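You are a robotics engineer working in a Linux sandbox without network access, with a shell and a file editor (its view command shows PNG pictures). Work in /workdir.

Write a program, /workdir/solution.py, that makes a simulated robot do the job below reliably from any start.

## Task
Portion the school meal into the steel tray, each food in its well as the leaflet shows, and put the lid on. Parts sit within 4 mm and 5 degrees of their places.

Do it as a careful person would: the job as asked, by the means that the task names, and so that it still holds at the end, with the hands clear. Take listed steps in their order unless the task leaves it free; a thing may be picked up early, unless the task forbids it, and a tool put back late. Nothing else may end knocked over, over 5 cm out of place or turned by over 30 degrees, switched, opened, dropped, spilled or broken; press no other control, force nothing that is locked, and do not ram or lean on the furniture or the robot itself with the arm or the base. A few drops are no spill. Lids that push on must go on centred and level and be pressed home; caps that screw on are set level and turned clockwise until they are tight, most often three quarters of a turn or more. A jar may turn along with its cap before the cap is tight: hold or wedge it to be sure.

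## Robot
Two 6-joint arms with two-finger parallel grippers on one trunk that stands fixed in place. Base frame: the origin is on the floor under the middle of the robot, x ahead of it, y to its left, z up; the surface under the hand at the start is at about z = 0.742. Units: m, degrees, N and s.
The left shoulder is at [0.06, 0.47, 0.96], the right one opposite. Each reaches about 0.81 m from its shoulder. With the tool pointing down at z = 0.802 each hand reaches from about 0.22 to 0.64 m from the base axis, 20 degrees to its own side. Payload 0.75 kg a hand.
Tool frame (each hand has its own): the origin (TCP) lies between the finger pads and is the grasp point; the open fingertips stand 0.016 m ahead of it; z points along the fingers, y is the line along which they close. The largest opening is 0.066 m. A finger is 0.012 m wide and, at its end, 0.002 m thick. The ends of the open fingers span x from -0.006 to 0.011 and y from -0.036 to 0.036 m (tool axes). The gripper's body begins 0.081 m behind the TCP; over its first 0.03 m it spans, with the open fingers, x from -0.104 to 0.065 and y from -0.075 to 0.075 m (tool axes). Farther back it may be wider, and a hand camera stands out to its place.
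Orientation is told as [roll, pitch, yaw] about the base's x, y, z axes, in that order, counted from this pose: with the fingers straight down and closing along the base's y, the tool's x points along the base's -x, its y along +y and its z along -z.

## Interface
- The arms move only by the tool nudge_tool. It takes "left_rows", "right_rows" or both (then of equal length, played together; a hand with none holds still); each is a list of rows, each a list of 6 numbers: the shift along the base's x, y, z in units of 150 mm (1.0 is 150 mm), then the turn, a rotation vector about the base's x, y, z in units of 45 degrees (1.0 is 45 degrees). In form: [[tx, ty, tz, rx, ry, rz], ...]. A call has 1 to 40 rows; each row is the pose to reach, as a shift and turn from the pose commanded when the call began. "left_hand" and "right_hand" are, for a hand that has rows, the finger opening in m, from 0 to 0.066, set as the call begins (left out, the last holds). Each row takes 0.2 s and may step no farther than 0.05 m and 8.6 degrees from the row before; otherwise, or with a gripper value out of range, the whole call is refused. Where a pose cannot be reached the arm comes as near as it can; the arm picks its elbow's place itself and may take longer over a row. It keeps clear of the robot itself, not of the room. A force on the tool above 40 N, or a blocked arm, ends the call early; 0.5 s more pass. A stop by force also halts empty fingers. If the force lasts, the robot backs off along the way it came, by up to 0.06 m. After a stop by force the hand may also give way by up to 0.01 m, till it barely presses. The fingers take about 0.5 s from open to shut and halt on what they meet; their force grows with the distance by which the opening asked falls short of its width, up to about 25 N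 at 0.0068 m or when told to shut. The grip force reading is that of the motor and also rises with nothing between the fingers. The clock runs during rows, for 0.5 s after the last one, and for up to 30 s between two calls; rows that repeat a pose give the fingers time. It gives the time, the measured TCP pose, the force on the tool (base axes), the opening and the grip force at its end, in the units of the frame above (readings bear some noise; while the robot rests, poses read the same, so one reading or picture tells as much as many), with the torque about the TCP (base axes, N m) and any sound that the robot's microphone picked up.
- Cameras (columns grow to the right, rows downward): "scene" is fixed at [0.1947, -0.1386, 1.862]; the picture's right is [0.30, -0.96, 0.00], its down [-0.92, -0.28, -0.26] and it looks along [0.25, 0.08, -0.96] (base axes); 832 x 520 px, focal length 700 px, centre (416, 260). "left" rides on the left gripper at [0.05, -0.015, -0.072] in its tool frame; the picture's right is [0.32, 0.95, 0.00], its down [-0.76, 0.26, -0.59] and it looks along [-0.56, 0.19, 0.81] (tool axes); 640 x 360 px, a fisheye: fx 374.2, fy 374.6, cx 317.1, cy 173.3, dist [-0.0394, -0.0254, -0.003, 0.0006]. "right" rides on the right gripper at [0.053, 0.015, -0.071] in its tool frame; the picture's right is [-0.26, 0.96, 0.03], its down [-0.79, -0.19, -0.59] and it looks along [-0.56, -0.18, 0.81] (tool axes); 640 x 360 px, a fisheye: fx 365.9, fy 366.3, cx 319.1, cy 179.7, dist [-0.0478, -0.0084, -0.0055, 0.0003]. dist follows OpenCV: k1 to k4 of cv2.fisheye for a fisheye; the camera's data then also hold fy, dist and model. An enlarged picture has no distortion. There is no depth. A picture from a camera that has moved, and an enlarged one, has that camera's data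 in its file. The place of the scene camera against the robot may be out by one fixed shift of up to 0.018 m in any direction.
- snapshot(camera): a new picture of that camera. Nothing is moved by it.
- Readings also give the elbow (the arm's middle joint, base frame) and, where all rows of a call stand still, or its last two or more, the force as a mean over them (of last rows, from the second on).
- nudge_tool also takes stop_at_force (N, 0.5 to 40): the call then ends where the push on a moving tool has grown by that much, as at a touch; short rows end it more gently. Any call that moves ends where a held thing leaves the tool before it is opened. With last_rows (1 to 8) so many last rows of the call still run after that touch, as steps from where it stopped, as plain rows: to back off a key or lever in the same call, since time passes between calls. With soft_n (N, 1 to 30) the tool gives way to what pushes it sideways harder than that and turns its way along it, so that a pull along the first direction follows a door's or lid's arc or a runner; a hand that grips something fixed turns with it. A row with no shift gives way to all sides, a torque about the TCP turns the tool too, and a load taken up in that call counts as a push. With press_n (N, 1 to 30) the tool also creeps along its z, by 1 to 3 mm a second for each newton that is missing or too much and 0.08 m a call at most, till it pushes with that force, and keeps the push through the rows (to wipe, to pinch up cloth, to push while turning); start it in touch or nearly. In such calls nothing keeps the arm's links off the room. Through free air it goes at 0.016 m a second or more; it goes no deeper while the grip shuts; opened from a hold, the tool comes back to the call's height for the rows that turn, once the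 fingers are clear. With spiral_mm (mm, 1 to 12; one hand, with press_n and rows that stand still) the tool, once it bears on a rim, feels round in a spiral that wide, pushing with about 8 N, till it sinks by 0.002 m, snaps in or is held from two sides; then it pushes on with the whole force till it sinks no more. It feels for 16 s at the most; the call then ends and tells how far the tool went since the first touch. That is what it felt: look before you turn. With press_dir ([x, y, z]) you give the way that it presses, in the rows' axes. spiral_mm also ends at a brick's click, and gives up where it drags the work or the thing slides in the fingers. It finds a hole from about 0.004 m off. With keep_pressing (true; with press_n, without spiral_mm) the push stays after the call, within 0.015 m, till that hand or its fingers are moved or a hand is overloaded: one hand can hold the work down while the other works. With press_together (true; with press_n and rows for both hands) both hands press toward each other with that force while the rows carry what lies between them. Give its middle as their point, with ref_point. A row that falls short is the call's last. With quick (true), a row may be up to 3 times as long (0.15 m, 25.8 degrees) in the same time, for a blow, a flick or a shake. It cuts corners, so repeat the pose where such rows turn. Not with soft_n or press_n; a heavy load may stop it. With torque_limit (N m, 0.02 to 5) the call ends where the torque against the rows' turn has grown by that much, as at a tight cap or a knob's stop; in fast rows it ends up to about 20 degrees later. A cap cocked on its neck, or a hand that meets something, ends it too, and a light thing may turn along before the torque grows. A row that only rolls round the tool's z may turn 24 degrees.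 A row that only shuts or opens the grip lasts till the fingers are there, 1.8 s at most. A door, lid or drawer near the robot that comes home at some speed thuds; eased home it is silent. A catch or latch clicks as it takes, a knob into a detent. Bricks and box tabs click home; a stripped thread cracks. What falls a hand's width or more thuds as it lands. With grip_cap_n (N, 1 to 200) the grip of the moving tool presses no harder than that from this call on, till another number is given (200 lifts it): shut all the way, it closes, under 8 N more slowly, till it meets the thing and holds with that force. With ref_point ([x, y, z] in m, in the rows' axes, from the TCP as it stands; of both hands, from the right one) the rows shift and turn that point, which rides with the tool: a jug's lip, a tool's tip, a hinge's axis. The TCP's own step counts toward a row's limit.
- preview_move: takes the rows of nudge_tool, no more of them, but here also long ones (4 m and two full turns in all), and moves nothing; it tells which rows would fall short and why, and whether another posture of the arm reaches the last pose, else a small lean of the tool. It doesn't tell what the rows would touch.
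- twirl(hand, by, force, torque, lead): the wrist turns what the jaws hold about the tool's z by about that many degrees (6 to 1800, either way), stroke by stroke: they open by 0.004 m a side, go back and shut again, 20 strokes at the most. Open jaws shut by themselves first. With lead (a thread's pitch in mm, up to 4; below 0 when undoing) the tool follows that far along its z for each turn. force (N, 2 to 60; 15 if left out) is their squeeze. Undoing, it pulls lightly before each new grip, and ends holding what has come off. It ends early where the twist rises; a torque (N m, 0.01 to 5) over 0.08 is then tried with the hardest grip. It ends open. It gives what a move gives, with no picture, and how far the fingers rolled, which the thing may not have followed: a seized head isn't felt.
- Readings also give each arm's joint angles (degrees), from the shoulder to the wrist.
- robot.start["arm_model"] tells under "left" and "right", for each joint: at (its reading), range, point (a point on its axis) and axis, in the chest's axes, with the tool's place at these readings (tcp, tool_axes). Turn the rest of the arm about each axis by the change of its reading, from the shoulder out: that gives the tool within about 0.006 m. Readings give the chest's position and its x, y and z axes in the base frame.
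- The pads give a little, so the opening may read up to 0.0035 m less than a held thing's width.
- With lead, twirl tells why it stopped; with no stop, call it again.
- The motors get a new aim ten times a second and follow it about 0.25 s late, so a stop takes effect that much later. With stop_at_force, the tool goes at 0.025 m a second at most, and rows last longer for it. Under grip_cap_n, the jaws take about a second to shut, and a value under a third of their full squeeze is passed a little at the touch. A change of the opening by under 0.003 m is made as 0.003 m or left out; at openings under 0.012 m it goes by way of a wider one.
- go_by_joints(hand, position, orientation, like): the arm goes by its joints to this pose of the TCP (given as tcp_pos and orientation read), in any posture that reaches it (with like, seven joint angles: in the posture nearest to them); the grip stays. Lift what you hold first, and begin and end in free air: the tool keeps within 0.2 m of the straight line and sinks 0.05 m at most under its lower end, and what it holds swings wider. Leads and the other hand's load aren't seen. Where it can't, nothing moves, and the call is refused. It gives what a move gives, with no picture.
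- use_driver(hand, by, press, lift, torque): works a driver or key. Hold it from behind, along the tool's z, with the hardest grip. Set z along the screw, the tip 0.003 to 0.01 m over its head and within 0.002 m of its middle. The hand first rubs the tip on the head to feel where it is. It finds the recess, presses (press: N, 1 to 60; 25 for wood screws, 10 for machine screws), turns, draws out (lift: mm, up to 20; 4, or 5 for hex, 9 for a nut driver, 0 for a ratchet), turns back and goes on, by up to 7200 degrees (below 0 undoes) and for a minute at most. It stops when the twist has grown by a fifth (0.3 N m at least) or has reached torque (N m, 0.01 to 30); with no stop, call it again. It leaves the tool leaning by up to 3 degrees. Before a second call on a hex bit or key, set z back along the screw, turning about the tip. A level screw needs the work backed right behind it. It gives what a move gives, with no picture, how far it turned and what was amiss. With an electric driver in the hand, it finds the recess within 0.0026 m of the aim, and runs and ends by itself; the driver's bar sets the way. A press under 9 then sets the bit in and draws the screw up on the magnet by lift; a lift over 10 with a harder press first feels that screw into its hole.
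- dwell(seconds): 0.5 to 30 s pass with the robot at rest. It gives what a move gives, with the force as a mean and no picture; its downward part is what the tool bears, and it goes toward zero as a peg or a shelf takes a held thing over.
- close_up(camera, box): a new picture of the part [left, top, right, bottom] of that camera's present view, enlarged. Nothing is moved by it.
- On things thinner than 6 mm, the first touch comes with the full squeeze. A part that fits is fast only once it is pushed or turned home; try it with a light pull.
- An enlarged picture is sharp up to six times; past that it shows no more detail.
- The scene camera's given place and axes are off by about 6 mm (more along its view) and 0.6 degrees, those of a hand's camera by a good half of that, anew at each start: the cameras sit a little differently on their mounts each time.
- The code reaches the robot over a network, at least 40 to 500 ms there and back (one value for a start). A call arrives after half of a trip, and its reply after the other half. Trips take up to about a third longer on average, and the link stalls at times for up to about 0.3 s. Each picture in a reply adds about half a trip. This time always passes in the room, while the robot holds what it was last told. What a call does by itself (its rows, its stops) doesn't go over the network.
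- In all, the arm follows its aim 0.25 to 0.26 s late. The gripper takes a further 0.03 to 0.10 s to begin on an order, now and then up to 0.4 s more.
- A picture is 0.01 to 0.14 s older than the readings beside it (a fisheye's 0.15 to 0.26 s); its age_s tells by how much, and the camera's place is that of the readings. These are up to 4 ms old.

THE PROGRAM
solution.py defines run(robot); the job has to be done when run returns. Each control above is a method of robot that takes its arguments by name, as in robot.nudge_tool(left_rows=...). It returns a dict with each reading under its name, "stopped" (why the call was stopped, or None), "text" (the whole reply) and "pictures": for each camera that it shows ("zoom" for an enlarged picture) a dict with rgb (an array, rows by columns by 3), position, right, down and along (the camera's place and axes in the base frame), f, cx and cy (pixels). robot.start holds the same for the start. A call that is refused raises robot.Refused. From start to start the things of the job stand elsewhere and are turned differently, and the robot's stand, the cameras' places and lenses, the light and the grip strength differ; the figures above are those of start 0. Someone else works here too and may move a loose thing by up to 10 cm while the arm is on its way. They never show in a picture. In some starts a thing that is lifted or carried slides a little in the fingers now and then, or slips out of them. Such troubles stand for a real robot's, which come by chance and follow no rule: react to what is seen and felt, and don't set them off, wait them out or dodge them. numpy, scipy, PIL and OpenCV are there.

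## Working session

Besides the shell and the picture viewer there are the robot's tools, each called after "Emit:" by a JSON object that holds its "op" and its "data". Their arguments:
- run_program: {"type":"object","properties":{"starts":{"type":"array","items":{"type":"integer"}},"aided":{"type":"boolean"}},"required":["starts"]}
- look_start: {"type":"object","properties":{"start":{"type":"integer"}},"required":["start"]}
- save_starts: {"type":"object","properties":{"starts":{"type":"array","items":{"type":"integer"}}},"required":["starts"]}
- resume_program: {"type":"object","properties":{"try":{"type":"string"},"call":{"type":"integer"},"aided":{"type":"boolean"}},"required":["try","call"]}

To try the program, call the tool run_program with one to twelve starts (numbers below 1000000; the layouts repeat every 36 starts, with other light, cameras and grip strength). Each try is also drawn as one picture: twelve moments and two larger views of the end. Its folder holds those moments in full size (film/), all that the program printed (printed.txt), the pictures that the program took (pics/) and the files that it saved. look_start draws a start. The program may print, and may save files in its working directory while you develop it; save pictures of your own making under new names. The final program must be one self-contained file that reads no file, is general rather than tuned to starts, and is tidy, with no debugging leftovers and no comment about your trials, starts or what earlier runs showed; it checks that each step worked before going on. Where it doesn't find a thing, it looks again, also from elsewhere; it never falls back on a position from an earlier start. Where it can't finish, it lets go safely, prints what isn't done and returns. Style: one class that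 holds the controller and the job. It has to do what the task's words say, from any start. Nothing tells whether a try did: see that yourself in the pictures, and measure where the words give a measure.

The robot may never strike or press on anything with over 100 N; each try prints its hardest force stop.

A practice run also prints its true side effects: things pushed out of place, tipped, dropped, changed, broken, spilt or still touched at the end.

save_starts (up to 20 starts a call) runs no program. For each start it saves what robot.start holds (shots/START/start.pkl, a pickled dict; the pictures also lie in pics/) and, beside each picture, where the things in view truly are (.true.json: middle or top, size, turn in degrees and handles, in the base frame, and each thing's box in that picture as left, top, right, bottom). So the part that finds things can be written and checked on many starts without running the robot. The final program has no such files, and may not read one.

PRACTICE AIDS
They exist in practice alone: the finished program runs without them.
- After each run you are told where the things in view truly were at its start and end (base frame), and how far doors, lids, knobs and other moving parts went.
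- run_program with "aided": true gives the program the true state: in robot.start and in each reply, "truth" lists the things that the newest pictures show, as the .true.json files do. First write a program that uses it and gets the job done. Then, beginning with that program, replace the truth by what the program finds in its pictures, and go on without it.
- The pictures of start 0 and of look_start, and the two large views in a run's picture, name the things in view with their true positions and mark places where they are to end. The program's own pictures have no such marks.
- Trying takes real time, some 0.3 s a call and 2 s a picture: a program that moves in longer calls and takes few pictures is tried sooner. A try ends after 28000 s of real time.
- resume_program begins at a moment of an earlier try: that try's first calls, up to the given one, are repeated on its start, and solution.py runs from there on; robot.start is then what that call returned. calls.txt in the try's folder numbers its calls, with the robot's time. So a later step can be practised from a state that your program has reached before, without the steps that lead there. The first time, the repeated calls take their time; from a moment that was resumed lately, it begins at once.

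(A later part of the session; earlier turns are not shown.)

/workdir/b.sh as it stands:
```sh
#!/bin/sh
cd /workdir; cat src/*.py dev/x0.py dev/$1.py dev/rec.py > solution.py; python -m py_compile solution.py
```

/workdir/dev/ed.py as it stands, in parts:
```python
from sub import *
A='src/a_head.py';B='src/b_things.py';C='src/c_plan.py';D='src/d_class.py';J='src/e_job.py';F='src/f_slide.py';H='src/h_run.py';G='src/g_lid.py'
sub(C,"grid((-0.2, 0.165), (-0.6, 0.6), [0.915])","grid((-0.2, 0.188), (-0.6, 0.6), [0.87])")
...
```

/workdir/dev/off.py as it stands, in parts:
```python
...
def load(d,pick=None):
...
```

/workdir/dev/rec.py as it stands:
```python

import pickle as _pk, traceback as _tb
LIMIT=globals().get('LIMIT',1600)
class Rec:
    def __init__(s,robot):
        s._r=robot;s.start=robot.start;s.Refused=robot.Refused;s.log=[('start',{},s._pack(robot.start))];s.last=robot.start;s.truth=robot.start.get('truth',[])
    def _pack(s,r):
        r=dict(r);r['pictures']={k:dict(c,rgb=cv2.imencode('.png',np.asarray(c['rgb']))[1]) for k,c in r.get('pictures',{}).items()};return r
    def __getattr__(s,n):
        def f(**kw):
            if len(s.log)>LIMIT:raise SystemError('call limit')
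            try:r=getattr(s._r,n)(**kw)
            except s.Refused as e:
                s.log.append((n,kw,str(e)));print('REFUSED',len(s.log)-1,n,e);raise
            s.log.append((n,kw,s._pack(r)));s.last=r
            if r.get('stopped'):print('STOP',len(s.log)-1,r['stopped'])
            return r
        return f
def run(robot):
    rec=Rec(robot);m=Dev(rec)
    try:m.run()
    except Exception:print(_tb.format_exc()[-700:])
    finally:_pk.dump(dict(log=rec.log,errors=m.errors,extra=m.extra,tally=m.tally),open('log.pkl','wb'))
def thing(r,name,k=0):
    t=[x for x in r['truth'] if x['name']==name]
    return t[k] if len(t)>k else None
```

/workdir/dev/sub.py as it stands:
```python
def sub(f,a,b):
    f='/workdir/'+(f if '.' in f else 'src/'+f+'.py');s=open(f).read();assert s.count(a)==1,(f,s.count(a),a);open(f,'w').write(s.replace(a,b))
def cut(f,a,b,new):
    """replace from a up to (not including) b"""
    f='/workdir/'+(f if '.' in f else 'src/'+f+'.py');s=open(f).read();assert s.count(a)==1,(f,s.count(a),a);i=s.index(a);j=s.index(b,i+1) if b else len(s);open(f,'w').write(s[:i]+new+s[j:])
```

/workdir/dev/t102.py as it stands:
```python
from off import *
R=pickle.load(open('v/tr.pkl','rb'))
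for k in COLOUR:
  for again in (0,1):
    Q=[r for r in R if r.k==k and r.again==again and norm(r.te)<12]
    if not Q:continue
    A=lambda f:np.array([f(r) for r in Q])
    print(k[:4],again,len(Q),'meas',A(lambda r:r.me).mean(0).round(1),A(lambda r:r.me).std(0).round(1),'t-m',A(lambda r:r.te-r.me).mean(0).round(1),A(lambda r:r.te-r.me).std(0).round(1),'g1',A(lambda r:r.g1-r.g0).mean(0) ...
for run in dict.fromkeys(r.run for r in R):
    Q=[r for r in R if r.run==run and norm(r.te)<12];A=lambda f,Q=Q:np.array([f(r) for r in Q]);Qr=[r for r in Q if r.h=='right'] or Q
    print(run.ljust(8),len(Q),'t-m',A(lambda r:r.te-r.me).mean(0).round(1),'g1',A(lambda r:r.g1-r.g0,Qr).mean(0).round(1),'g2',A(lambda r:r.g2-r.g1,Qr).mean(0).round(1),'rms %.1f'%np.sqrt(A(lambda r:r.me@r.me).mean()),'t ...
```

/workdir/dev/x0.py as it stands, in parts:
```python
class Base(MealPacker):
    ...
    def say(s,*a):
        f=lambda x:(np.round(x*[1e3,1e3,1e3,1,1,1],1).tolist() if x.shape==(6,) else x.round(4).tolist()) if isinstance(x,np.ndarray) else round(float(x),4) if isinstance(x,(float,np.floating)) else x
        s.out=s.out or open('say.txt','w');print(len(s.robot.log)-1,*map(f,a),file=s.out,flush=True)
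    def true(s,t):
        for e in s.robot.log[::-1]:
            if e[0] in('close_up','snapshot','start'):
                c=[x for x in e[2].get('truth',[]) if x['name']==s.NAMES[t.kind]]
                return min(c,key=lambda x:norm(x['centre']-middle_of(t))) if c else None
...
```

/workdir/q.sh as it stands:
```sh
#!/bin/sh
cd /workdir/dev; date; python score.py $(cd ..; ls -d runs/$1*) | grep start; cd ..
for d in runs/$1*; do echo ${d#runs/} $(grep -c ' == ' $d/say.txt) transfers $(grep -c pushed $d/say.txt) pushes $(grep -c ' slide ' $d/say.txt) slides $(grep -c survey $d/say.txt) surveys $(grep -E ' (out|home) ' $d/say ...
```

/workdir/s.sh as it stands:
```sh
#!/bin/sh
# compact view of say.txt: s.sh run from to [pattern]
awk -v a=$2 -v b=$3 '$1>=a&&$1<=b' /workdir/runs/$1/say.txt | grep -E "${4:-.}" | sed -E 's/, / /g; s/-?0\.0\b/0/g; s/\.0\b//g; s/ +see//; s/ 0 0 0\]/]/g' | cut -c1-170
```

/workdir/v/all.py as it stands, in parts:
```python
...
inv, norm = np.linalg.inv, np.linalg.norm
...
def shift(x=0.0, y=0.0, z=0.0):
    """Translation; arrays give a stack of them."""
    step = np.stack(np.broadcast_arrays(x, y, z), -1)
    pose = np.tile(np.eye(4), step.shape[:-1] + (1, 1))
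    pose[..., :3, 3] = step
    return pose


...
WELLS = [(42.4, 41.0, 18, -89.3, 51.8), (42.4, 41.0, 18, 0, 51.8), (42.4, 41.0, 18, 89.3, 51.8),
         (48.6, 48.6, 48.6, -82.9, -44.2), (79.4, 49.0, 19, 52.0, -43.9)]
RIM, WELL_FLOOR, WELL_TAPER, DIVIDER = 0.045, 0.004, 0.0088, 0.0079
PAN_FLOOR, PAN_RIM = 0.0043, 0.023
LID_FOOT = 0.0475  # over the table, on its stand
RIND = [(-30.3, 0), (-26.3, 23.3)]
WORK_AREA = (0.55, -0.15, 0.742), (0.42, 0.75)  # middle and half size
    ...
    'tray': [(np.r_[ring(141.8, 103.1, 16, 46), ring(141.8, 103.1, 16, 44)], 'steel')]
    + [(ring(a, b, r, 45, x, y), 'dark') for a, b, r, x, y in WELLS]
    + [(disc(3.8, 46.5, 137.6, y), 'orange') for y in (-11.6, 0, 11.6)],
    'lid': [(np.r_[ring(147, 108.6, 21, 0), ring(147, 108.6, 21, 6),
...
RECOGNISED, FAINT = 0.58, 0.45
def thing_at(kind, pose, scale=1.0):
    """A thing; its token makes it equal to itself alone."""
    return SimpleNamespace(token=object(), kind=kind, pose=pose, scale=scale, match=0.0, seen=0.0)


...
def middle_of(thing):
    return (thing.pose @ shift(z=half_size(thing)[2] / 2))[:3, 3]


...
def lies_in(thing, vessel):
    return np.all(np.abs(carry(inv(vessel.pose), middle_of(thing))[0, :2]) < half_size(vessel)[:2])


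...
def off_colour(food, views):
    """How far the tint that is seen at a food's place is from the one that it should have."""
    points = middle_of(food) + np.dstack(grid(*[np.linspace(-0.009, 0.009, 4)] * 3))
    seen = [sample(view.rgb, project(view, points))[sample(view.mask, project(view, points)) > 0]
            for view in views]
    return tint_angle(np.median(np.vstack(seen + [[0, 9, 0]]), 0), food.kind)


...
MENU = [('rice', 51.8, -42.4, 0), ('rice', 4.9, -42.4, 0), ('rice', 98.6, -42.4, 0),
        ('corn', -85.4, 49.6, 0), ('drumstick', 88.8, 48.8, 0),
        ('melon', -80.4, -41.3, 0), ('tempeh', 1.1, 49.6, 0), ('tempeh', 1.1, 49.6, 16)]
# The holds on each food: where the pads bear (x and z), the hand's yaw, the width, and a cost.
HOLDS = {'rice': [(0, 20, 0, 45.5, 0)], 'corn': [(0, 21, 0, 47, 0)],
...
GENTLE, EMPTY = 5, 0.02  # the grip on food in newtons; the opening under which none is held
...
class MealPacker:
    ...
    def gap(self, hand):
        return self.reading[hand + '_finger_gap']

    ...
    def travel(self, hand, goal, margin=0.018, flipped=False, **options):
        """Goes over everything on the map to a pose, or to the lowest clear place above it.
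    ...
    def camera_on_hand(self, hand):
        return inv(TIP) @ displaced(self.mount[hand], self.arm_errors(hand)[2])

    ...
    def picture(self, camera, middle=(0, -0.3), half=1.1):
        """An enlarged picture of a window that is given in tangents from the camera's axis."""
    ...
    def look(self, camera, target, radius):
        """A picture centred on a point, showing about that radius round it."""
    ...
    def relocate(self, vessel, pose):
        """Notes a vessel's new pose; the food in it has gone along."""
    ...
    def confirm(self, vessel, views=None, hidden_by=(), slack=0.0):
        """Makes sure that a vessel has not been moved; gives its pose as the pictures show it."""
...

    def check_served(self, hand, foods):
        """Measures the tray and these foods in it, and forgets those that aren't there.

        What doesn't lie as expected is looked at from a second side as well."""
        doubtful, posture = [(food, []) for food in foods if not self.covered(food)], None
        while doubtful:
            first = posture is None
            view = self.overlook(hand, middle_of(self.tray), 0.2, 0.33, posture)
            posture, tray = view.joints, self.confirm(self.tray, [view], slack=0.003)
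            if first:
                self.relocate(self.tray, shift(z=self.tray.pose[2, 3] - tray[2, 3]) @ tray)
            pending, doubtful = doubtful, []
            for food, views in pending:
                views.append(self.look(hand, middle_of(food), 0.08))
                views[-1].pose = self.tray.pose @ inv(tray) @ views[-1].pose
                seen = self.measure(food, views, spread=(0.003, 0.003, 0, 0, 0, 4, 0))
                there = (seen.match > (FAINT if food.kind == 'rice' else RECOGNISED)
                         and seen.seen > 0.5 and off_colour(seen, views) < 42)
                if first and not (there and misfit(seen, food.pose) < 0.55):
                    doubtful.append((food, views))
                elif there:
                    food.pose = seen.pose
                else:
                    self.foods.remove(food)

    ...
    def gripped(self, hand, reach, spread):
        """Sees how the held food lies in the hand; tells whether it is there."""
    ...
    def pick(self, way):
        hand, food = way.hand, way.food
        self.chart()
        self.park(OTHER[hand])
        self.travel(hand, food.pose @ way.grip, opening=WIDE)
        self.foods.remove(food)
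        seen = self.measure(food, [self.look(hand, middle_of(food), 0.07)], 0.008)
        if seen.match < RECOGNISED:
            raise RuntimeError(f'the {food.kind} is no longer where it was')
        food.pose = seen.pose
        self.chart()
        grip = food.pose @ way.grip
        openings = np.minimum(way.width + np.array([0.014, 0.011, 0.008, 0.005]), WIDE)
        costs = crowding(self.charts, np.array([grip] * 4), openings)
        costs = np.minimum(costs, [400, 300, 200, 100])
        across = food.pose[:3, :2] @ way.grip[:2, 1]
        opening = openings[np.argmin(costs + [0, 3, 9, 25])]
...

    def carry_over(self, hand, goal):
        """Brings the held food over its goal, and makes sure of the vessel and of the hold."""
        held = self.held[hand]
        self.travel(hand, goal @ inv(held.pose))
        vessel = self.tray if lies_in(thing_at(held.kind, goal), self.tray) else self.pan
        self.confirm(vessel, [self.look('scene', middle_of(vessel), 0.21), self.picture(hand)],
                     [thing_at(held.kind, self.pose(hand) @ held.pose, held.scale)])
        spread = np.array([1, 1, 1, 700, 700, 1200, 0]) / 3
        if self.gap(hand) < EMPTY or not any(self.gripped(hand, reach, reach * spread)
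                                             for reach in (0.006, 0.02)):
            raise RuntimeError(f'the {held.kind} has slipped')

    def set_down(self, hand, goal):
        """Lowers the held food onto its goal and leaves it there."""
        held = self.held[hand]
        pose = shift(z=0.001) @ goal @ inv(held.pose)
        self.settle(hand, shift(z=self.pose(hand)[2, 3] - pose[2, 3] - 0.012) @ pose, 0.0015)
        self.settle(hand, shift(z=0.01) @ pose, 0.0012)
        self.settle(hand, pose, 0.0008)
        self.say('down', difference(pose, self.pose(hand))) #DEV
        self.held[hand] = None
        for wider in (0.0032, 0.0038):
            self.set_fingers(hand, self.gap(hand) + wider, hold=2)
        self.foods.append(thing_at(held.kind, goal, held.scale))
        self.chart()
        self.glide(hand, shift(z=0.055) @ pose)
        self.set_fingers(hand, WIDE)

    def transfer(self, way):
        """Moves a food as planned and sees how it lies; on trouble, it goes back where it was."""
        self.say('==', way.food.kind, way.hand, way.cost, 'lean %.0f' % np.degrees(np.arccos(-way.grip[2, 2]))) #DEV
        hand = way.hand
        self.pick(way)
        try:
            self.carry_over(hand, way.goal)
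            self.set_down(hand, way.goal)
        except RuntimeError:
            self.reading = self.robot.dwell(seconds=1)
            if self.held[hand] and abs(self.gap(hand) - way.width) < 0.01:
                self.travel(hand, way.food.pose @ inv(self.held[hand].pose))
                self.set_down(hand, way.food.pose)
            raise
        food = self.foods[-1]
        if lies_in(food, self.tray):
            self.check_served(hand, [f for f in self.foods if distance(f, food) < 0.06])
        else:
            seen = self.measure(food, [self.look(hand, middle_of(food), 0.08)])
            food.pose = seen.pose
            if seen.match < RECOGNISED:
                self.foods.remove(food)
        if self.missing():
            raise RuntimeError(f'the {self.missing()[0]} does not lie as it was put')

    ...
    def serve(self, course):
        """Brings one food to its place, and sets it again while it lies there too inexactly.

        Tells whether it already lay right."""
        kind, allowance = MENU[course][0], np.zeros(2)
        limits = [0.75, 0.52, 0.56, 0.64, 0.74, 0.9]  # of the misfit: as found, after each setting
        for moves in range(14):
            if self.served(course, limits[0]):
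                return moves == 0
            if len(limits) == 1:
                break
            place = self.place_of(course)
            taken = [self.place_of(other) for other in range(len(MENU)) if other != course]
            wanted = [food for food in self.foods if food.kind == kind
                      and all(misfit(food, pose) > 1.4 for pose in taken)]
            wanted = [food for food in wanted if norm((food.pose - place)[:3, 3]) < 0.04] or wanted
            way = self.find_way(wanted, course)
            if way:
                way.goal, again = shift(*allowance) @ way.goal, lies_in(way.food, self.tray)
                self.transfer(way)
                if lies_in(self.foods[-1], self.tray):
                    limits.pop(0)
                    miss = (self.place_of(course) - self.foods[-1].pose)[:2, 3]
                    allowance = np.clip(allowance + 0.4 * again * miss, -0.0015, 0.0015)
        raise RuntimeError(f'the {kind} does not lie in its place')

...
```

```bash
cd /workdir/dev && cat > e_.py <<'EOF'
from sub import *
# C
sub('b_things',"""         (48.6, 48.6, 48.6, -82.9, -44.2), (79.4, 49.0, 19, 52.0, -43.9)]
""","""         (48.6, 48.6, 48.6, -82.9, -44.2), (79.4, 49.0, 19, 52.0, -43.9)]
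# The part of each well in which the fingers keep clear of the dividers.
HOLLOWS = [(41, 40, 18, -91, 53.5), (42.4, 41, 18, 0, 52), (42.4, 41, 18, 91, 54),
           (46.3, 46.3, 46.3, -84, -46.5), (78, 47, 19, 53.5, -46)]
""")
sub('c_plan',"for a, b, r, x, y in WELLS]\n            else:","for a, b, r, x, y in HOLLOWS]\n            else:")
# D
sub('c_plan',"""        ('corn', -85.4, 49.6, 0), ('drumstick', 88.8, 48.8, 0),
        ('melon', -80.4, -41.3, 0), ('tempeh', 1.1, 49.6, 0), ('tempeh', 1.1, 49.6, 16)]
""","""        ('corn', -85.6, 49.4, 0), ('drumstick', 88.6, 48.7, 0),
        ('melon', -81.0, -41.5, 0), ('tempeh', 0.8, 49.6, 0), ('tempeh', 0.8, 49.6, 16)]
ASIDE = {'drumstick': 0.0008, 'melon': -0.0009}  # wide food is aimed this far off the divider
""")
sub('h_run',"limits = [0.75, 0.52","limits = [0.68, 0.52")
sub('h_run',"""                way.goal, again = shift(*allowance) @ way.goal, lies_in(way.food, self.tray)
""","""                way.goal = shift(*allowance + ASIDE.get(kind, 0) * place[:2, 1]) @ way.goal
                again = lies_in(way.food, self.tray)
""")
sub('h_run',"-0.0015, 0.0015)","-0.0012, 0.0012)")
# E
sub('e_job',"""    def check_served(self, hand, foods):
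""","""    def recognised(self, food):
        faint = food.kind == 'rice' and lies_in(food, self.tray)
        return food.match > (FAINT if faint else RECOGNISED)

    def check_served(self, hand, foods):
""")
sub('e_job',"""                there = (seen.match > (FAINT if food.kind == 'rice' else RECOGNISED)
                         and seen.seen > 0.5 and off_colour(seen, views) < 42)
""","""                there = self.recognised(seen) and seen.seen > 0.5 and off_colour(seen, views) < 42
""")
sub('e_job',"""        if seen.match < RECOGNISED:
            raise RuntimeError(f'the {food.kind} is no longer""","""        if not self.recognised(seen):
            raise RuntimeError(f'the {food.kind} is no longer""")
sub('e_job',"""            if seen.match < RECOGNISED:
                self.foods.remove(food)""","""            if not self.recognised(seen):
                self.foods.remove(food)""")
# A, B
cut('e_job',"    def carry_over(self","    def set_down(self",'''    def check_hold(self, hand):
        """Sees if the food has slid in the hand; if not, its distance from the camera stands."""
        held, spread = self.held[hand], np.array([1, 1, 1, 700, 700, 1200, 0]) / 3
        before = middle_of(held)
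        if self.gap(hand) < EMPTY or not any(self.gripped(hand, reach, reach * spread)
                                             for reach in (0.006, 0.02)):
            raise RuntimeError(f'the {held.kind} has slipped')
        slip, sight = middle_of(held) - before, before - self.camera_on_hand(hand)[:3, 3]
        away = sight * (slip @ sight) / (sight @ sight)
        self.say('hold', slip - away, away) #DEV
        if norm(slip - away) < 0.0015:
            held.pose = shift(*-away) @ held.pose

    def carry_over(self, hand, goal):
        """Brings the held food over its goal; gives the goal, which moves with a nudged tray."""
        held = self.held[hand]
        self.travel(hand, goal @ inv(held.pose))
        vessel = self.tray if lies_in(thing_at(held.kind, goal), self.tray) else self.pan
        views = [self.look('scene', middle_of(vessel), 0.21), self.picture(hand)]
        pose = self.confirm(vessel, views,
                            [thing_at(held.kind, self.pose(hand) @ held.pose, held.scale)])
        pose[2, 3] = vessel.pose[2, 3]
        moved = pose @ inv(vessel.pose) @ goal
        self.say('nudge', vessel.kind, (moved - goal)[:3, 3]) #DEV
        if vessel is self.pan or norm((moved - goal)[:3, 3]) < 0.0015:
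            return goal
        self.relocate(vessel, pose)
        return moved

''')
sub('e_job',"""            self.carry_over(hand, way.goal)
            self.set_down(hand, way.goal)
""","""            goal = self.carry_over(hand, way.goal)
            self.check_hold(hand)
            self.set_down(hand, goal)
""")
EOF
python e_.py && cd .. && cat src/*.py | grep -v '#DEV' | awk 'length>100'; cat dev/x5.py; grep -n "carry_over\|gripped" dev/x0.py dev/rec.py dev/t101.py dev/t84.py dev/t102.py
```

```text
class Dev(Base):pass
```

```bash
cd /workdir && grep -n "def \|^class\|for name" dev/x0.py dev/rec.py | cut -c1-170; ./b.sh x5 && cp -r src v/src_c12a && ls dev/*.py | wc -l; ls dev/t10*.py dev/t11*.py
```

```text
dev/x0.py:2:class Base(MealPacker):
dev/x0.py:6:    def say(s,*a):
dev/x0.py:9:    def true(s,t):
dev/x0.py:14:    def tpose(s,t):
dev/x0.py:17:    def note(s,guess,seen,view):
dev/x0.py:24:    def peek(s,tag):
dev/x0.py:30:    def survey(s):
dev/x0.py:33:    def persist(s,step,tries):
dev/x0.py:34:        def f():
dev/rec.py:4:class Rec:
dev/rec.py:5:    def __init__(s,robot):
dev/rec.py:7:    def _pack(s,r):
dev/rec.py:9:    def __getattr__(s,n):
dev/rec.py:10:        def f(**kw):
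dev/rec.py:19:def run(robot):
dev/rec.py:24:def thing(r,name,k=0):
149
dev/t10.py
dev/t100.py
dev/t101.py
dev/t102.py
dev/t103.py
dev/t104.py
dev/t105.py
dev/t106.py
dev/t107.py
dev/t108.py
dev/t109.py
dev/t11.py
```

Emit:
{"op": "run_program", "data": {"starts": [612,620,649,657,666,675], "aided": true}}

```text
start 612: the program ran to its end; ended at 2212 s after 843 calls; force stops 0; side effects: none; picture: runs/052_start612/film.png
truly, at the start (base frame, m): school meal tray middle [0.436, -0.109, 0.765], turned -79.0 degrees; rice round middle [0.406, 0.309, 0.765], turned -38.0 degrees; rice round middle [0.41, 0.203, 0.765], turned 122.0 degrees; rice round middle [0.399, 0.138, 0.765], turned -16.0 degrees; tempeh block middle [0.484, 0.287, 0.755], turned 138.0 degrees; tempeh block middle [0.478, 0.216, 0.755], turned -167.0 degrees; fried drumstick middle [0.582, 0.239, 0.762], turned -34.0 degrees; corn cob piece middle [0.483, 0.148, 0.764], turned 17.0 degrees; watermelon piece middle [0.571, 0.16, 0.758], turned -85.0 degrees; school meal tray lid middle [0.431, -0.378, 0.797], turned 15.0 degrees; serving pan middle [0.49, 0.214, 0.754], turned -95.0 degrees; lid stand middle [0.429, -0.365, 0.769], turned -100.0 degrees; leaflet middle [0.762, -0.149, 0.886], turned -99.0 degrees
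truly, at the end (base frame, m): school meal tray middle [0.37, -0.101, 0.765], turned -85.0 degrees; rice round middle [0.378, -0.141, 0.764], turned 42.0 degrees; rice round middle [0.47, -0.132, 0.764], turned 62.0 degrees; rice round middle [0.425, -0.138, 0.764], turned -158.0 degrees; tempeh block middle [0.366, -0.05, 0.754], turned 3.0 degrees; tempeh block middle [0.367, -0.05, 0.77], turned 5.0 degrees; fried drumstick middle [0.455, -0.046, 0.761], turned 7.0 degrees; corn cob piece middle [0.279, -0.059, 0.763], turned 103.0 degrees; watermelon piece middle [0.292, -0.149, 0.757], turned -85.0 degrees; school meal tray lid middle [0.369, -0.102, 0.789], turned 95.0 degrees
The meal is packed.

start 620: the program ran to its end; ended at 1753 s after 728 calls; force stops 0; side effects: none; picture: runs/052_start620/film.png
truly, at the start (base frame, m): school meal tray middle [0.454, -0.199, 0.759], turned 22.0 degrees; rice round middle [0.494, 0.079, 0.759], turned 106.0 degrees; rice round middle [0.396, 0.13, 0.759], turned 67.0 degrees; rice round middle [0.415, 0.065, 0.759], turned 88.0 degrees; tempeh block middle [0.497, 0.228, 0.749], turned 46.0 degrees; tempeh block middle [0.503, 0.156, 0.749], turned -81.0 degrees; fried drumstick middle [0.571, 0.122, 0.756], turned -53.0 degrees; corn cob piece middle [0.383, 0.202, 0.758], turned -70.0 degrees; watermelon piece middle [0.589, 0.196, 0.752], turned -169.0 degrees; school meal tray lid middle [0.529, -0.516, 0.791], turned 30.0 degrees; serving pan middle [0.502, 0.145, 0.748], turned -79.0 degrees
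truly, at the end (base frame, m): school meal tray middle [0.461, -0.195, 0.759], turned 22.0 degrees; rice round middle [0.464, -0.092, 0.758], turned 165.0 degrees; rice round middle [0.496, -0.176, 0.758], turned -74.0 degrees; rice round middle [0.481, -0.132, 0.758], turned 66.0 degrees; tempeh block middle [0.416, -0.213, 0.749], turned 111.0 degrees; tempeh block middle [0.417, -0.211, 0.765], turned -68.0 degrees; fried drumstick middle [0.385, -0.132, 0.755], turned 113.0 degrees; corn cob piece middle [0.447, -0.289, 0.757], turned -67.0 degrees; watermelon piece middle [0.529, -0.253, 0.752], turned 24.0 degrees; school meal tray lid middle [0.46, -0.194, 0.783], turned 22.0 degrees
The meal is packed.

start 649: the program ran to its end; ended at 1989 s after 756 calls; force stops 0; side effects: none; picture: runs/052_start649/film.png
truly, at the start (base frame, m): school meal tray middle [0.461, -0.2, 0.758], turned -74.0 degrees; rice round middle [0.333, 0.206, 0.758], turned 37.0 degrees; rice round middle [0.337, 0.151, 0.758], turned 144.0 degrees; rice round middle [0.339, 0.068, 0.758], turned -163.0 degrees; tempeh block middle [0.433, 0.223, 0.749], turned -17.0 degrees; tempeh block middle [0.438, 0.142, 0.749], turned 66.0 degrees; fried drumstick middle [0.515, 0.162, 0.755], turned 34.0 degrees; corn cob piece middle [0.413, 0.034, 0.758], turned 170.0 degrees; watermelon piece middle [0.511, 0.074, 0.752], turned -78.0 degrees; school meal tray lid middle [0.539, -0.507, 0.79], turned 156.0 degrees; serving pan middle [0.429, 0.133, 0.748], turned -88.0 degrees
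truly, at the end (base frame, m): school meal tray middle [0.469, -0.207, 0.758], turned -50.0 degrees; rice round middle [0.571, -0.176, 0.758], turned 11.0 degrees; rice round middle [0.501, -0.236, 0.758], turned 114.0 degrees; rice round middle [0.535, -0.208, 0.758], turned -173.0 degrees; tempeh block middle [0.437, -0.17, 0.748], turned -141.0 degrees; tempeh block middle [0.439, -0.171, 0.764], turned 39.0 degrees; fried drumstick middle [0.504, -0.115, 0.754], turned 41.0 degrees; corn cob piece middle [0.373, -0.226, 0.757], turned 109.0 degrees; watermelon piece middle [0.435, -0.292, 0.751], turned -50.0 degrees; school meal tray lid middle [0.469, -0.208, 0.782], turned 131.0 degrees
Trouble: the tray is no longer where it was
The meal is packed.

start 657: the program ran to its end; ended at 2514 s after 870 calls; force stops 0; side effects: none; picture: runs/052_start657/film.png
truly, at the start (base frame, m): school meal tray middle [0.566, -0.137, 0.754], turned -149.0 degrees; rice round middle [0.426, 0.245, 0.754], turned -26.0 degrees; rice round middle [0.416, 0.174, 0.754], turned -174.0 degrees; rice round middle [0.413, 0.115, 0.754], turned -147.0 degrees; tempeh block middle [0.495, 0.291, 0.744], turned -17.0 degrees; tempeh block middle [0.491, 0.207, 0.744], turned -64.0 degrees; fried drumstick middle [0.601, 0.262, 0.75], turned 28.0 degrees; corn cob piece middle [0.49, 0.099, 0.753], turned 165.0 degrees; watermelon piece middle [0.618, 0.175, 0.747], turned -35.0 degrees; school meal tray lid middle [0.539, -0.46, 0.786], turned -103.0 degrees; serving pan middle [0.51, 0.193, 0.742], turned -88.0 degrees
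truly, at the end (base frame, m): school meal tray middle [0.467, -0.191, 0.754], turned -140.0 degrees; rice round middle [0.438, -0.221, 0.753], turned 25.0 degrees; rice round middle [0.497, -0.291, 0.753], turned 84.0 degrees; rice round middle [0.469, -0.256, 0.753], turned -146.0 degrees; tempeh block middle [0.505, -0.16, 0.759], turned -52.0 degrees; tempeh block middle [0.506, -0.161, 0.743], turned 129.0 degrees; fried drumstick middle [0.559, -0.226, 0.75], turned -49.0 degrees; corn cob piece middle [0.451, -0.096, 0.752], turned 43.0 degrees; watermelon piece middle [0.384, -0.156, 0.746], turned -139.0 degrees; school meal tray lid middle [0.466, -0.192, 0.777], turned -139.0 degrees
Trouble: the tray is no longer where it was
The meal is packed.

start 666: the program ran to its end; ended at 1922 s after 697 calls; force stops 0; side effects: none; picture: runs/052_start666/film.png
truly, at the start (base frame, m): school meal tray middle [0.518, -0.24, 0.753], turned 25.0 degrees; rice round middle [0.423, 0.162, 0.752], turned 67.0 degrees; rice round middle [0.427, 0.067, 0.752], turned -153.0 degrees; rice round middle [0.427, 0.006, 0.752], turned -116.0 degrees; tempeh block middle [0.505, 0.198, 0.742], turned -87.0 degrees; tempeh block middle [0.515, 0.096, 0.742], turned 124.0 degrees; fried drumstick middle [0.591, 0.18, 0.749], turned -106.0 degrees; corn cob piece middle [0.543, 0.018, 0.751], turned -87.0 degrees; watermelon piece middle [0.623, 0.072, 0.746], turned -54.0 degrees; school meal tray lid middle [0.537, -0.594, 0.785], turned 10.0 degrees; serving pan middle [0.52, 0.107, 0.74], turned -77.0 degrees
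truly, at the end (base frame, m): school meal tray middle [0.512, -0.241, 0.753], turned 19.0 degrees; rice round middle [0.519, -0.134, 0.752], turned 110.0 degrees; rice round middle [0.551, -0.223, 0.752], turned 45.0 degrees; rice round middle [0.535, -0.177, 0.752], turned -131.0 degrees; tempeh block middle [0.462, -0.258, 0.742], turned 108.0 degrees; tempeh block middle [0.464, -0.257, 0.758], turned 108.0 degrees; fried drumstick middle [0.436, -0.173, 0.749], turned 109.0 degrees; watermelon piece middle [0.579, -0.304, 0.745], turned 20.0 degrees; school meal tray lid middle [0.512, -0.243, 0.777], turned 20.0 degrees
The meal is packed.

start 675: the program ran to its end; ended at 2077 s after 768 calls; force stops 0; side effects: none; picture: runs/052_start675/film.png
truly, at the start (base frame, m): school meal tray middle [0.529, -0.293, 0.768], turned 138.0 degrees; rice round middle [0.416, 0.17, 0.767], turned -166.0 degrees; rice round middle [0.399, 0.114, 0.767], turned 76.0 degrees; rice round middle [0.415, 0.025, 0.767], turned -172.0 degrees; tempeh block middle [0.489, 0.212, 0.757], turned -161.0 degrees; tempeh block middle [0.482, 0.129, 0.757], turned 134.0 degrees; fried drumstick middle [0.59, 0.098, 0.764], turned 105.0 degrees; corn cob piece middle [0.532, 0.064, 0.766], turned -62.0 degrees; watermelon piece middle [0.573, 0.207, 0.761], turned -99.0 degrees; school meal tray lid middle [0.559, -0.555, 0.8], turned -13.0 degrees; serving pan middle [0.508, 0.128, 0.755], turned -78.0 degrees
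truly, at the end (base frame, m): school meal tray middle [0.437, -0.269, 0.768], turned 137.0 degrees; rice round middle [0.404, -0.244, 0.767], turned -176.0 degrees; rice round middle [0.341, -0.313, 0.767], turned -103.0 degrees; rice round middle [0.372, -0.28, 0.767], turned 160.0 degrees; tempeh block middle [0.474, -0.305, 0.757], turned 48.0 degrees; tempeh block middle [0.474, -0.304, 0.773], turned 46.0 degrees; fried drumstick middle [0.415, -0.366, 0.764], turned -131.0 degrees; corn cob piece middle [0.533, -0.239, 0.766], turned 52.0 degrees; watermelon piece middle [0.464, -0.18, 0.76], turned 137.0 degrees; school meal tray lid middle [0.437, -0.269, 0.792], turned -43.0 degrees
The meal is packed.
```

```bash
cd /workdir && ./q.sh 052; cd dev; python t101.py 052; python t102.py; python t98.py 052
```

```text
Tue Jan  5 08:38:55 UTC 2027
052_start612 r2.0 r3.4 r0.9 c0.9 t1.5/2 t1.7/0 m1.2/0 d1.9/2 l1.4/0
052_start620 r1.4 r1.8 r1.0 c1.8 t0.4/1 t1.9/0 m0.8/2 d1.4/1 l1.4/0
052_start649 r1.6 r1.8 r1.7 c2.0 t1.3/1 t1.8/1 m2.6/0 d0.4/1 l1.0/1
052_start657 r0.2 r0.3 r1.4 c1.0 t0.6/2 t1.7/1 m1.1/1 d0.4/1 l1.4/1
052_start666 r1.4 r0.3 r0.9 c1.0 t2.8/1 t0.6/1 m0.8/1 d0.7/0 l2.0/1
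052_start675 r1.6 r2.8 r2.7 c1.0 t1.9/1 t1.1/1 m2.4/0 d2.7/2 l0.0/0
052_start612 15 transfers 2 pushes 3 slides 2 surveys out [5.8 8.5 44.6 2.0 1.0] home [-1.1 -0.9 39.6]
052_start620 17 transfers 0 pushes 0 slides 2 surveys out [1.1 2.8 39.2] home [1.3 0.6 39.2]
052_start649 18 transfers 0 pushes 1 slides 3 surveys out [-0.6 -0.8 39.2 1.0] home [-0.6 -0.8 39.2 1.0]
104 TROUBLE RuntimeError('the tray is no longer where it was') [('pack', 2013), ('portion', 1991), (
052_start657 18 transfers 0 pushes 3 slides 4 surveys out [0.6 0.8 41.1 2.0 1.0] home [0.1 -1.4 38.1 1.0]
341 TROUBLE RuntimeError('the tray is no longer where it was') [('pack', 2013), ('portion', 1991), (
052_start666 15 transfers 0 pushes 2 slides 2 surveys out [-1.9 0.7 39.6 1.0] home [-1.9 0.7 39.6 1.0]
052_start675 16 transfers 0 pushes 2 slides 2 surveys out [-0.0 39.7] home [-0.0 39.7]
60
rice 0 18 meas [-0.3 -0.4] [1.7 1. ] t-m [-0.   0.1] [0.6 0.7] g1 [-0.5 -0.4  0.2] [1.1 0.2 0.3] g2 [-0.6 -0.1  1. ] [0.8 0.3 1.4] tray moved 0.2
rice 1 6 meas [-0.4 -0.2] [0.4 0.7] t-m [-0.1  0.1] [0.5 0.3] g1 [-0.1 -0.2  0. ] [0.4 0.3 0.1] g2 [-0.5 -0.2  0.5] [0.8 0.2 0.8] tray moved 0.5
corn 0 5 meas [-0.7  0.3] [1.3 0.8] t-m [-0.  -0.4] [0.5 0.5] g1 [-0.8 -0.2 -0. ] [1.2 0.3 0.2] g2 [ 0.9  0.1 -1.3] [0.6 0.3 0.7] tray moved 0.9
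corn 1 1 meas [-1.3 -1.6] [0. 0.] t-m [0.4 1.8] [0. 0.] g1 [-3.9 -0.2 -0.4] [0. 0. 0.] g2 [ 2.1 -0.1 -2.8] [0. 0. 0.] tray moved 2.0
temp 0 12 meas [-0.4  1. ] [1.1 1.3] t-m [0.3 0.1] [0.5 0.7] g1 [-0.2 -0.1  0.1] [1.  0.2 0.2] g2 [ 0.3 -0.2  0. ] [0.6 0.3 1. ] tray moved 1.3
temp 1 4 meas [-0.2  0.3] [0.8 0.5] t-m [ 0.2 -0. ] [0.3 1. ] g1 [-0.2 -0.  -0. ] [0.4 0.2 0.1] g2 [-0.2 -0.1 -0.2] [0.3 0.2 0.4] tray moved 1.7
melo 0 6 meas [-0.8 -1.2] [0.5 0.4] t-m [-0.4  0.9] [0.6 0.9] g1 [-0.2 -0.1  0.2] [0.5 0.5 0.1] g2 [-0.3  0.1  0.7] [1.2 0.5 1. ] tray moved 0.7
drum 0 6 meas [-0.6 -1.5] [1.  0.8] t-m [ 0.3 -0.2] [0.7 0.5] g1 [ 0.  -0.3 -0. ] [0.8 0.4 0.1] g2 [ 0.7  0.1 -0.3] [0.6 0.3 0.8] tray moved 1.6
drum 1 2 meas [-0.6 -0.4] [0.4 0.1] t-m [0.5 0.1] [0.7 0.3] g1 [-0.6 -0.4  0. ] [0.2 0.1 0. ] g2 [ 0.3  0.1 -0.5] [0.  0.  0.1] tray moved 1.2
052_612  11 t-m [0.4 0.6] g1 [-0.9 -0.1  0.1] g2 [ 0.1 -0.  -0.4] rms 2.2 tm 1.7 sc 1.001
052_620  10 t-m [ 0.2 -0.2] g1 [-0.1 -0.5  0.1] g2 [ 0.4 -0.1 -0.4] rms 1.9 tm 1.3 sc 1.001
052_649  11 t-m [-0.1 -0.2] g1 [-0.3 -0.   0.1] g2 [-0.2 -0.2  0.7] rms 1.8 tm 0.3 sc 0.998
052_657  10 t-m [0.1 0.6] g1 [-1.  -0.5  0. ] g2 [-0.4  0.2  0.4] rms 1.7 tm 0.6 sc 0.998
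052_666  9 t-m [-0.3 -0.1] g1 [-0.4 -0.4  0.1] g2 [ 0.  -0.1  0.6] rms 1.6 tm 0.8 sc 0.997
052_675  9 t-m [0.1 0.1] g1 [ 0.2 -0.1  0. ] g2 [-0.2 -0.2  0.5] rms 1.3 tm 0.5 sc 1.002
052_612  | L | 30 |  0:0.4/0.6 |  0:0.0/0.0 |  0:0.0/0.0 |  5:0.3/1.5 |  5:0.6/1.3
052_620  | S | 28 |  2:0.6/1.2 |  0:0.0/0.0 |  0:0.0/0.0 |  0:0.1/0.9 |  2:0.6/1.3
052_649  | S | 20 |  8:0.4/1.3 |  0:0.0/0.0 | 16:0.9/3.1 |  0:0.0/0.0 | 25:0.6/2.6
052_657  | L | 20 |  6:0.5/1.2 |  0:0.0/0.0 | 17:0.7/6.3 |  0:0.0/0.0 | 23:0.6/6.9
052_666  | L | 20 |  8:0.9/2.1 |  0:0.0/0.0 |  0:0.0/0.0 |  1:0.9/0.9 |  7:0.4/2.1
052_675  | S | 20 |  9:0.7/1.0 |  0:0.0/0.0 | 18:0.6/1.0 |  0:0.0/0.0 | 27:0.4/1.1
```

```bash
cd /workdir && ./s.sh 052_start649 85 112 | cut -c1-200; echo; ./s.sh 052_start657 325 350 | cut -c1-200; grep -h nudge runs/052*/say.txt | grep tray | sed -E 's/.*\[(.*)\].*/\1/' | python -c "
import sys,numpy as np
a=np.array([[float(x) for x in l.replace(',',' ').split()] for l in sys.stdin]);print(np.sort(np.linalg.norm(a,axis=1)).round(1))"
```

```text
85 rice m0.90 s1.00 [-0.9 -0.4 0.5] err [2.4 1.7 -0.4]
89 shut 0.0446 0.0418 4.1 [0.4 1.5 0.1 0.3 -0.2 -0.2]
90 rice m0.96 s0.73 [0.9 0.6 0] err [2.7 1.3 0.5]
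93 tray m0.14 s0.99 [-1.7 -2.2 -0.7 0 0 -0.2] err [65.7 51.2 0.7 0 0 -0.9]
100 down [0.1 0.2 0.1]
104 TROUBLE RuntimeError('the tray is no longer where it was') [('pack' 2013) ('portion' 1991) ('serve' 1953) ('transfer' 1529) ('carry_over' 1497) ('confirm' 1223)]

325 shut 0.0459 0.0442 4 [0.1 -0.4 -1.4 -0.2 -0.2 0]
326 corn m1.00 s0.75 [-0.7 -0.1 0.1] err [-3.6 -1.8 0.1]
329 tray m0.87 s1.04 [-0.6 -0.7 1 0 0 -0.2] err [0.3 0.5 -1 0 0 1.3]
329 nudge tray [-0.0003 -0.0006 0]
330 corn m0.99 s0.75 [0.1 0 0.4 0 0.1 0] err [-1.9 -0.5 -0.9]
330 hold [0 -0.0001 0] [0.0002 0.0001 -0.0004]
335 down [0.3 -0.1 0.8 -0.1 0 0.2]
341 tray m0.79 s0.93 [-7.1 4.5 0 0 0 -1.6] err [-1.2 0.3 0 0 0 0.6]
341 TROUBLE RuntimeError('the tray is no longer where it was') [('pack' 2013) ('portion' 1991) ('serve' 1953) ('transfer' 1540) ('check_served' 1269) ('confirm' 1223)]
[0. 0. 0. 0. 0. 0. 0. 0. 0. 0. 0. 0. 0. 0. 0. 0. 0. 0. 0. 0. 0. 0. 0. 0.
 0. 0. 0. 0. 0. 0. 0. 0. 0. 0. 0. 0. 0. 0. 0. 0. 0. 0. 0. 0. 0. 0. 0. 0.
 0. 0. 0. 0. 0. 0. 0. 0. 0. 0. 0. 0. 0.]
```

```bash
cd /workdir; ls shots | tr '\n' ' '; cat dev/score.py
```

```text
0 1 10 11 12 13 14 15 16 17 18 19 2 20 21 22 23 24 25 26 27 28 29 3 30 31 32 33 34 35 4 400 401 402 403 404 405 406 407 408 409 410 411 412 413 414 415 416 417 418 419 5 6 7 8 9 """score.py runs...: last true food errors (aided logs);  score.py - : lines 'name tx ty tyaw; r x y; ...; l x y dz yaw' (mm) on stdin"""
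from off import *
MENU=[('rice',51.6,-42.4,0),('rice',4.6,-42.4,0),('rice',98.2,-42.4,0),('corn',-85.8,49.4,0),('drumstick',87.8,48.6,0),('melon',-80.8,-41.7,0),('tempeh',0.5,49.5,0),('tempeh',0.5,49.5,16)]
def err(T,sc,k,x,y,yaw):
    r=inv(T)@level(x,y,0,yaw+YAW0.get(k,0))
    e=min((1e3*r[:2,3]-sc*np.array([a,b]) for kk,a,b,z in MENU if kk==k),key=norm) if k!='lid' else 1e3*r[:2,3]
    return e,wrap(yaw_of(r),PERIOD[k])*(PERIOD[k]>15)
def line(E):return ' '.join('%s%.1f%s'%(k[0],norm(e),'/%.0f'%abs(a) if PERIOD[k]>15 else '') for k,e,a in E)
ALL=[]
if sys.argv[1]=='-':
    K={k[0]:k for k in list(COLOUR)+['lid']}
    for l in sys.stdin:
        p=[x.split() for x in l.split(';')];t=list(map(float,p[0][1:]));T=level(t[0]/1e3,t[1]/1e3,0,t[2]+90)
        d=sorted(glob.glob('runs/*_start'+p[0][0]))[-1]
        sc=pickle.load(open(d+'/world.pkl','rb'))['tray'].scale if os.path.exists(d+'/world.pkl') else [x for g in glob.glob('shots/%s/pics/*.true.json'%p[0][0]) for x in __import__('json').load(open(g))['things'] if x['name']==NAMES['tray']][0]['size'][1]/.285
        print(p[0][0],'sc%.3f'%sc,line([(K[q[0]],*err(T,sc,K[q[0]],float(q[1])/1e3,float(q[2])/1e3,float((q+[0])[3]))) for q in p[1:]]))
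else:
  for d in sys.argv[1:]:
    R={}
    for n,kw,r in slim(d)['log']:
        if isinstance(r,str):continue
        t=[x for x in r['truth'] if x['name']==NAMES['tray']]
        if not t:continue
        T=true_pose('tray',t[0]);sc=t[0]['size'][1]/.285
        for k in list(COLOUR)+['lid']:
            c=[x for x in r['truth'] if x['name']==NAMES[k]]
            if len(c)==max(1,sum(kk==k for kk,*_ in MENU)):R[k]=[(k,*err(T,sc,k,*x['centre'][:2],x['yaw'])) for x in c]
    E=sum(R.values(),[]);ALL+=E;print(d[5:],line(E))
  for k in COLOUR:
    A=np.array([[*e,a] for kk,e,a in ALL if kk==k and norm(e)<10]);print(k,len(A),A.mean(0).round(1),A.std(0).round(1))
```

View /workdir/runs/052_start675/film.png

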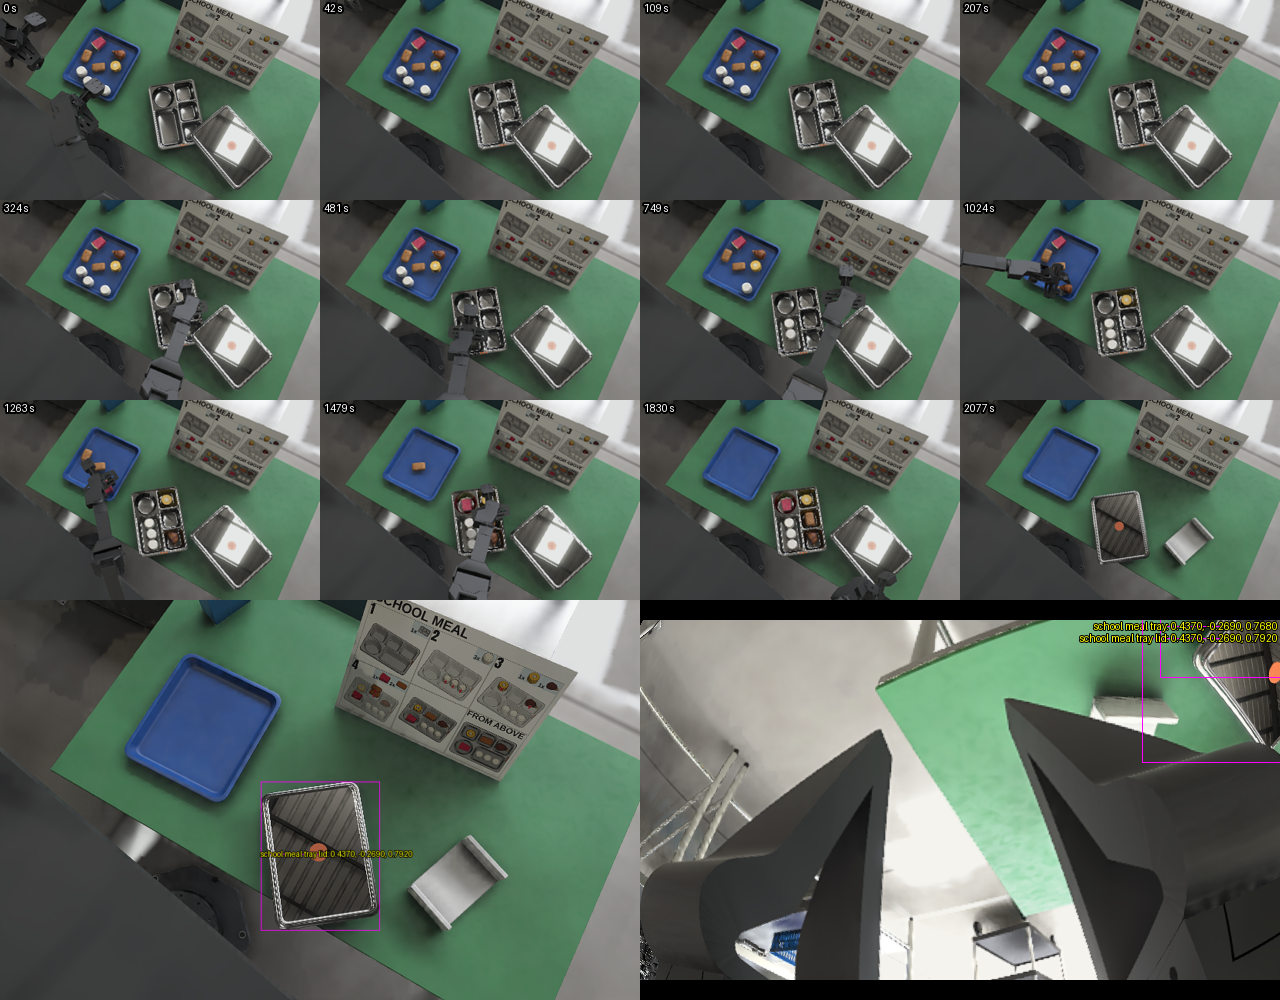

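```bash
cd /workdir && cat > dev/t110.py <<'EOF'
import json,glob,cv2,numpy as np
T=[]
for s in list(range(400,420))+list(range(0,36)):
    f=f'/workdir/shots/{s}/pics/000_scene'
    t=[x for x in json.load(open(f+'.true.json'))['things'] if x['name']=='leaflet']
    if not t:continue
    t=t[0];b=t.get('box') or t.get('bbox');im=cv2.imread(f+'.png')
    l,u,r,d=[int(v) for v in b]
    if u<-25 or (d-max(u,0))<150:continue
    c=im[max(u,0):d,max(l,0):r].astype(np.float32);c=np.clip(c*200/np.percentile(c,70),0,255).astype(np.uint8)
    c=cv2.resize(c,(320,240),interpolation=cv2.INTER_CUBIC);cv2.putText(c,str(s),(3,232),0,.6,(0,0,255),2);T.append(c)
print(len(T));T=T[:20];T+=[T[0]*0]*(20-len(T))
cv2.imwrite('/workdir/v/leafs.png',np.vstack([np.hstack(T[i:i+5]) for i in range(0,20,5)]))
EOF
python dev/t110.py
```

```text
Traceback (most recent call last):
  File "/workdir/dev/t110.py", line 5, in <module>
    t=[x for x in json.load(open(f+'.true.json'))['things'] if x['name']=='leaflet']
                            ~~~~^^^^^^^^^^^^^^^^
FileNotFoundError: [Errno 2] No such file or directory: '/workdir/shots/419/pics/000_scene.true.json'
```

View /workdir/v/leafs.png

```text
The path /workdir/v/leafs.png does not exist. Please provide a valid path.
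```

```bash
cd /workdir && sed -i 's/range(400,420)/range(400,419)/' dev/t110.py && python dev/t110.py
```

```text
7
```

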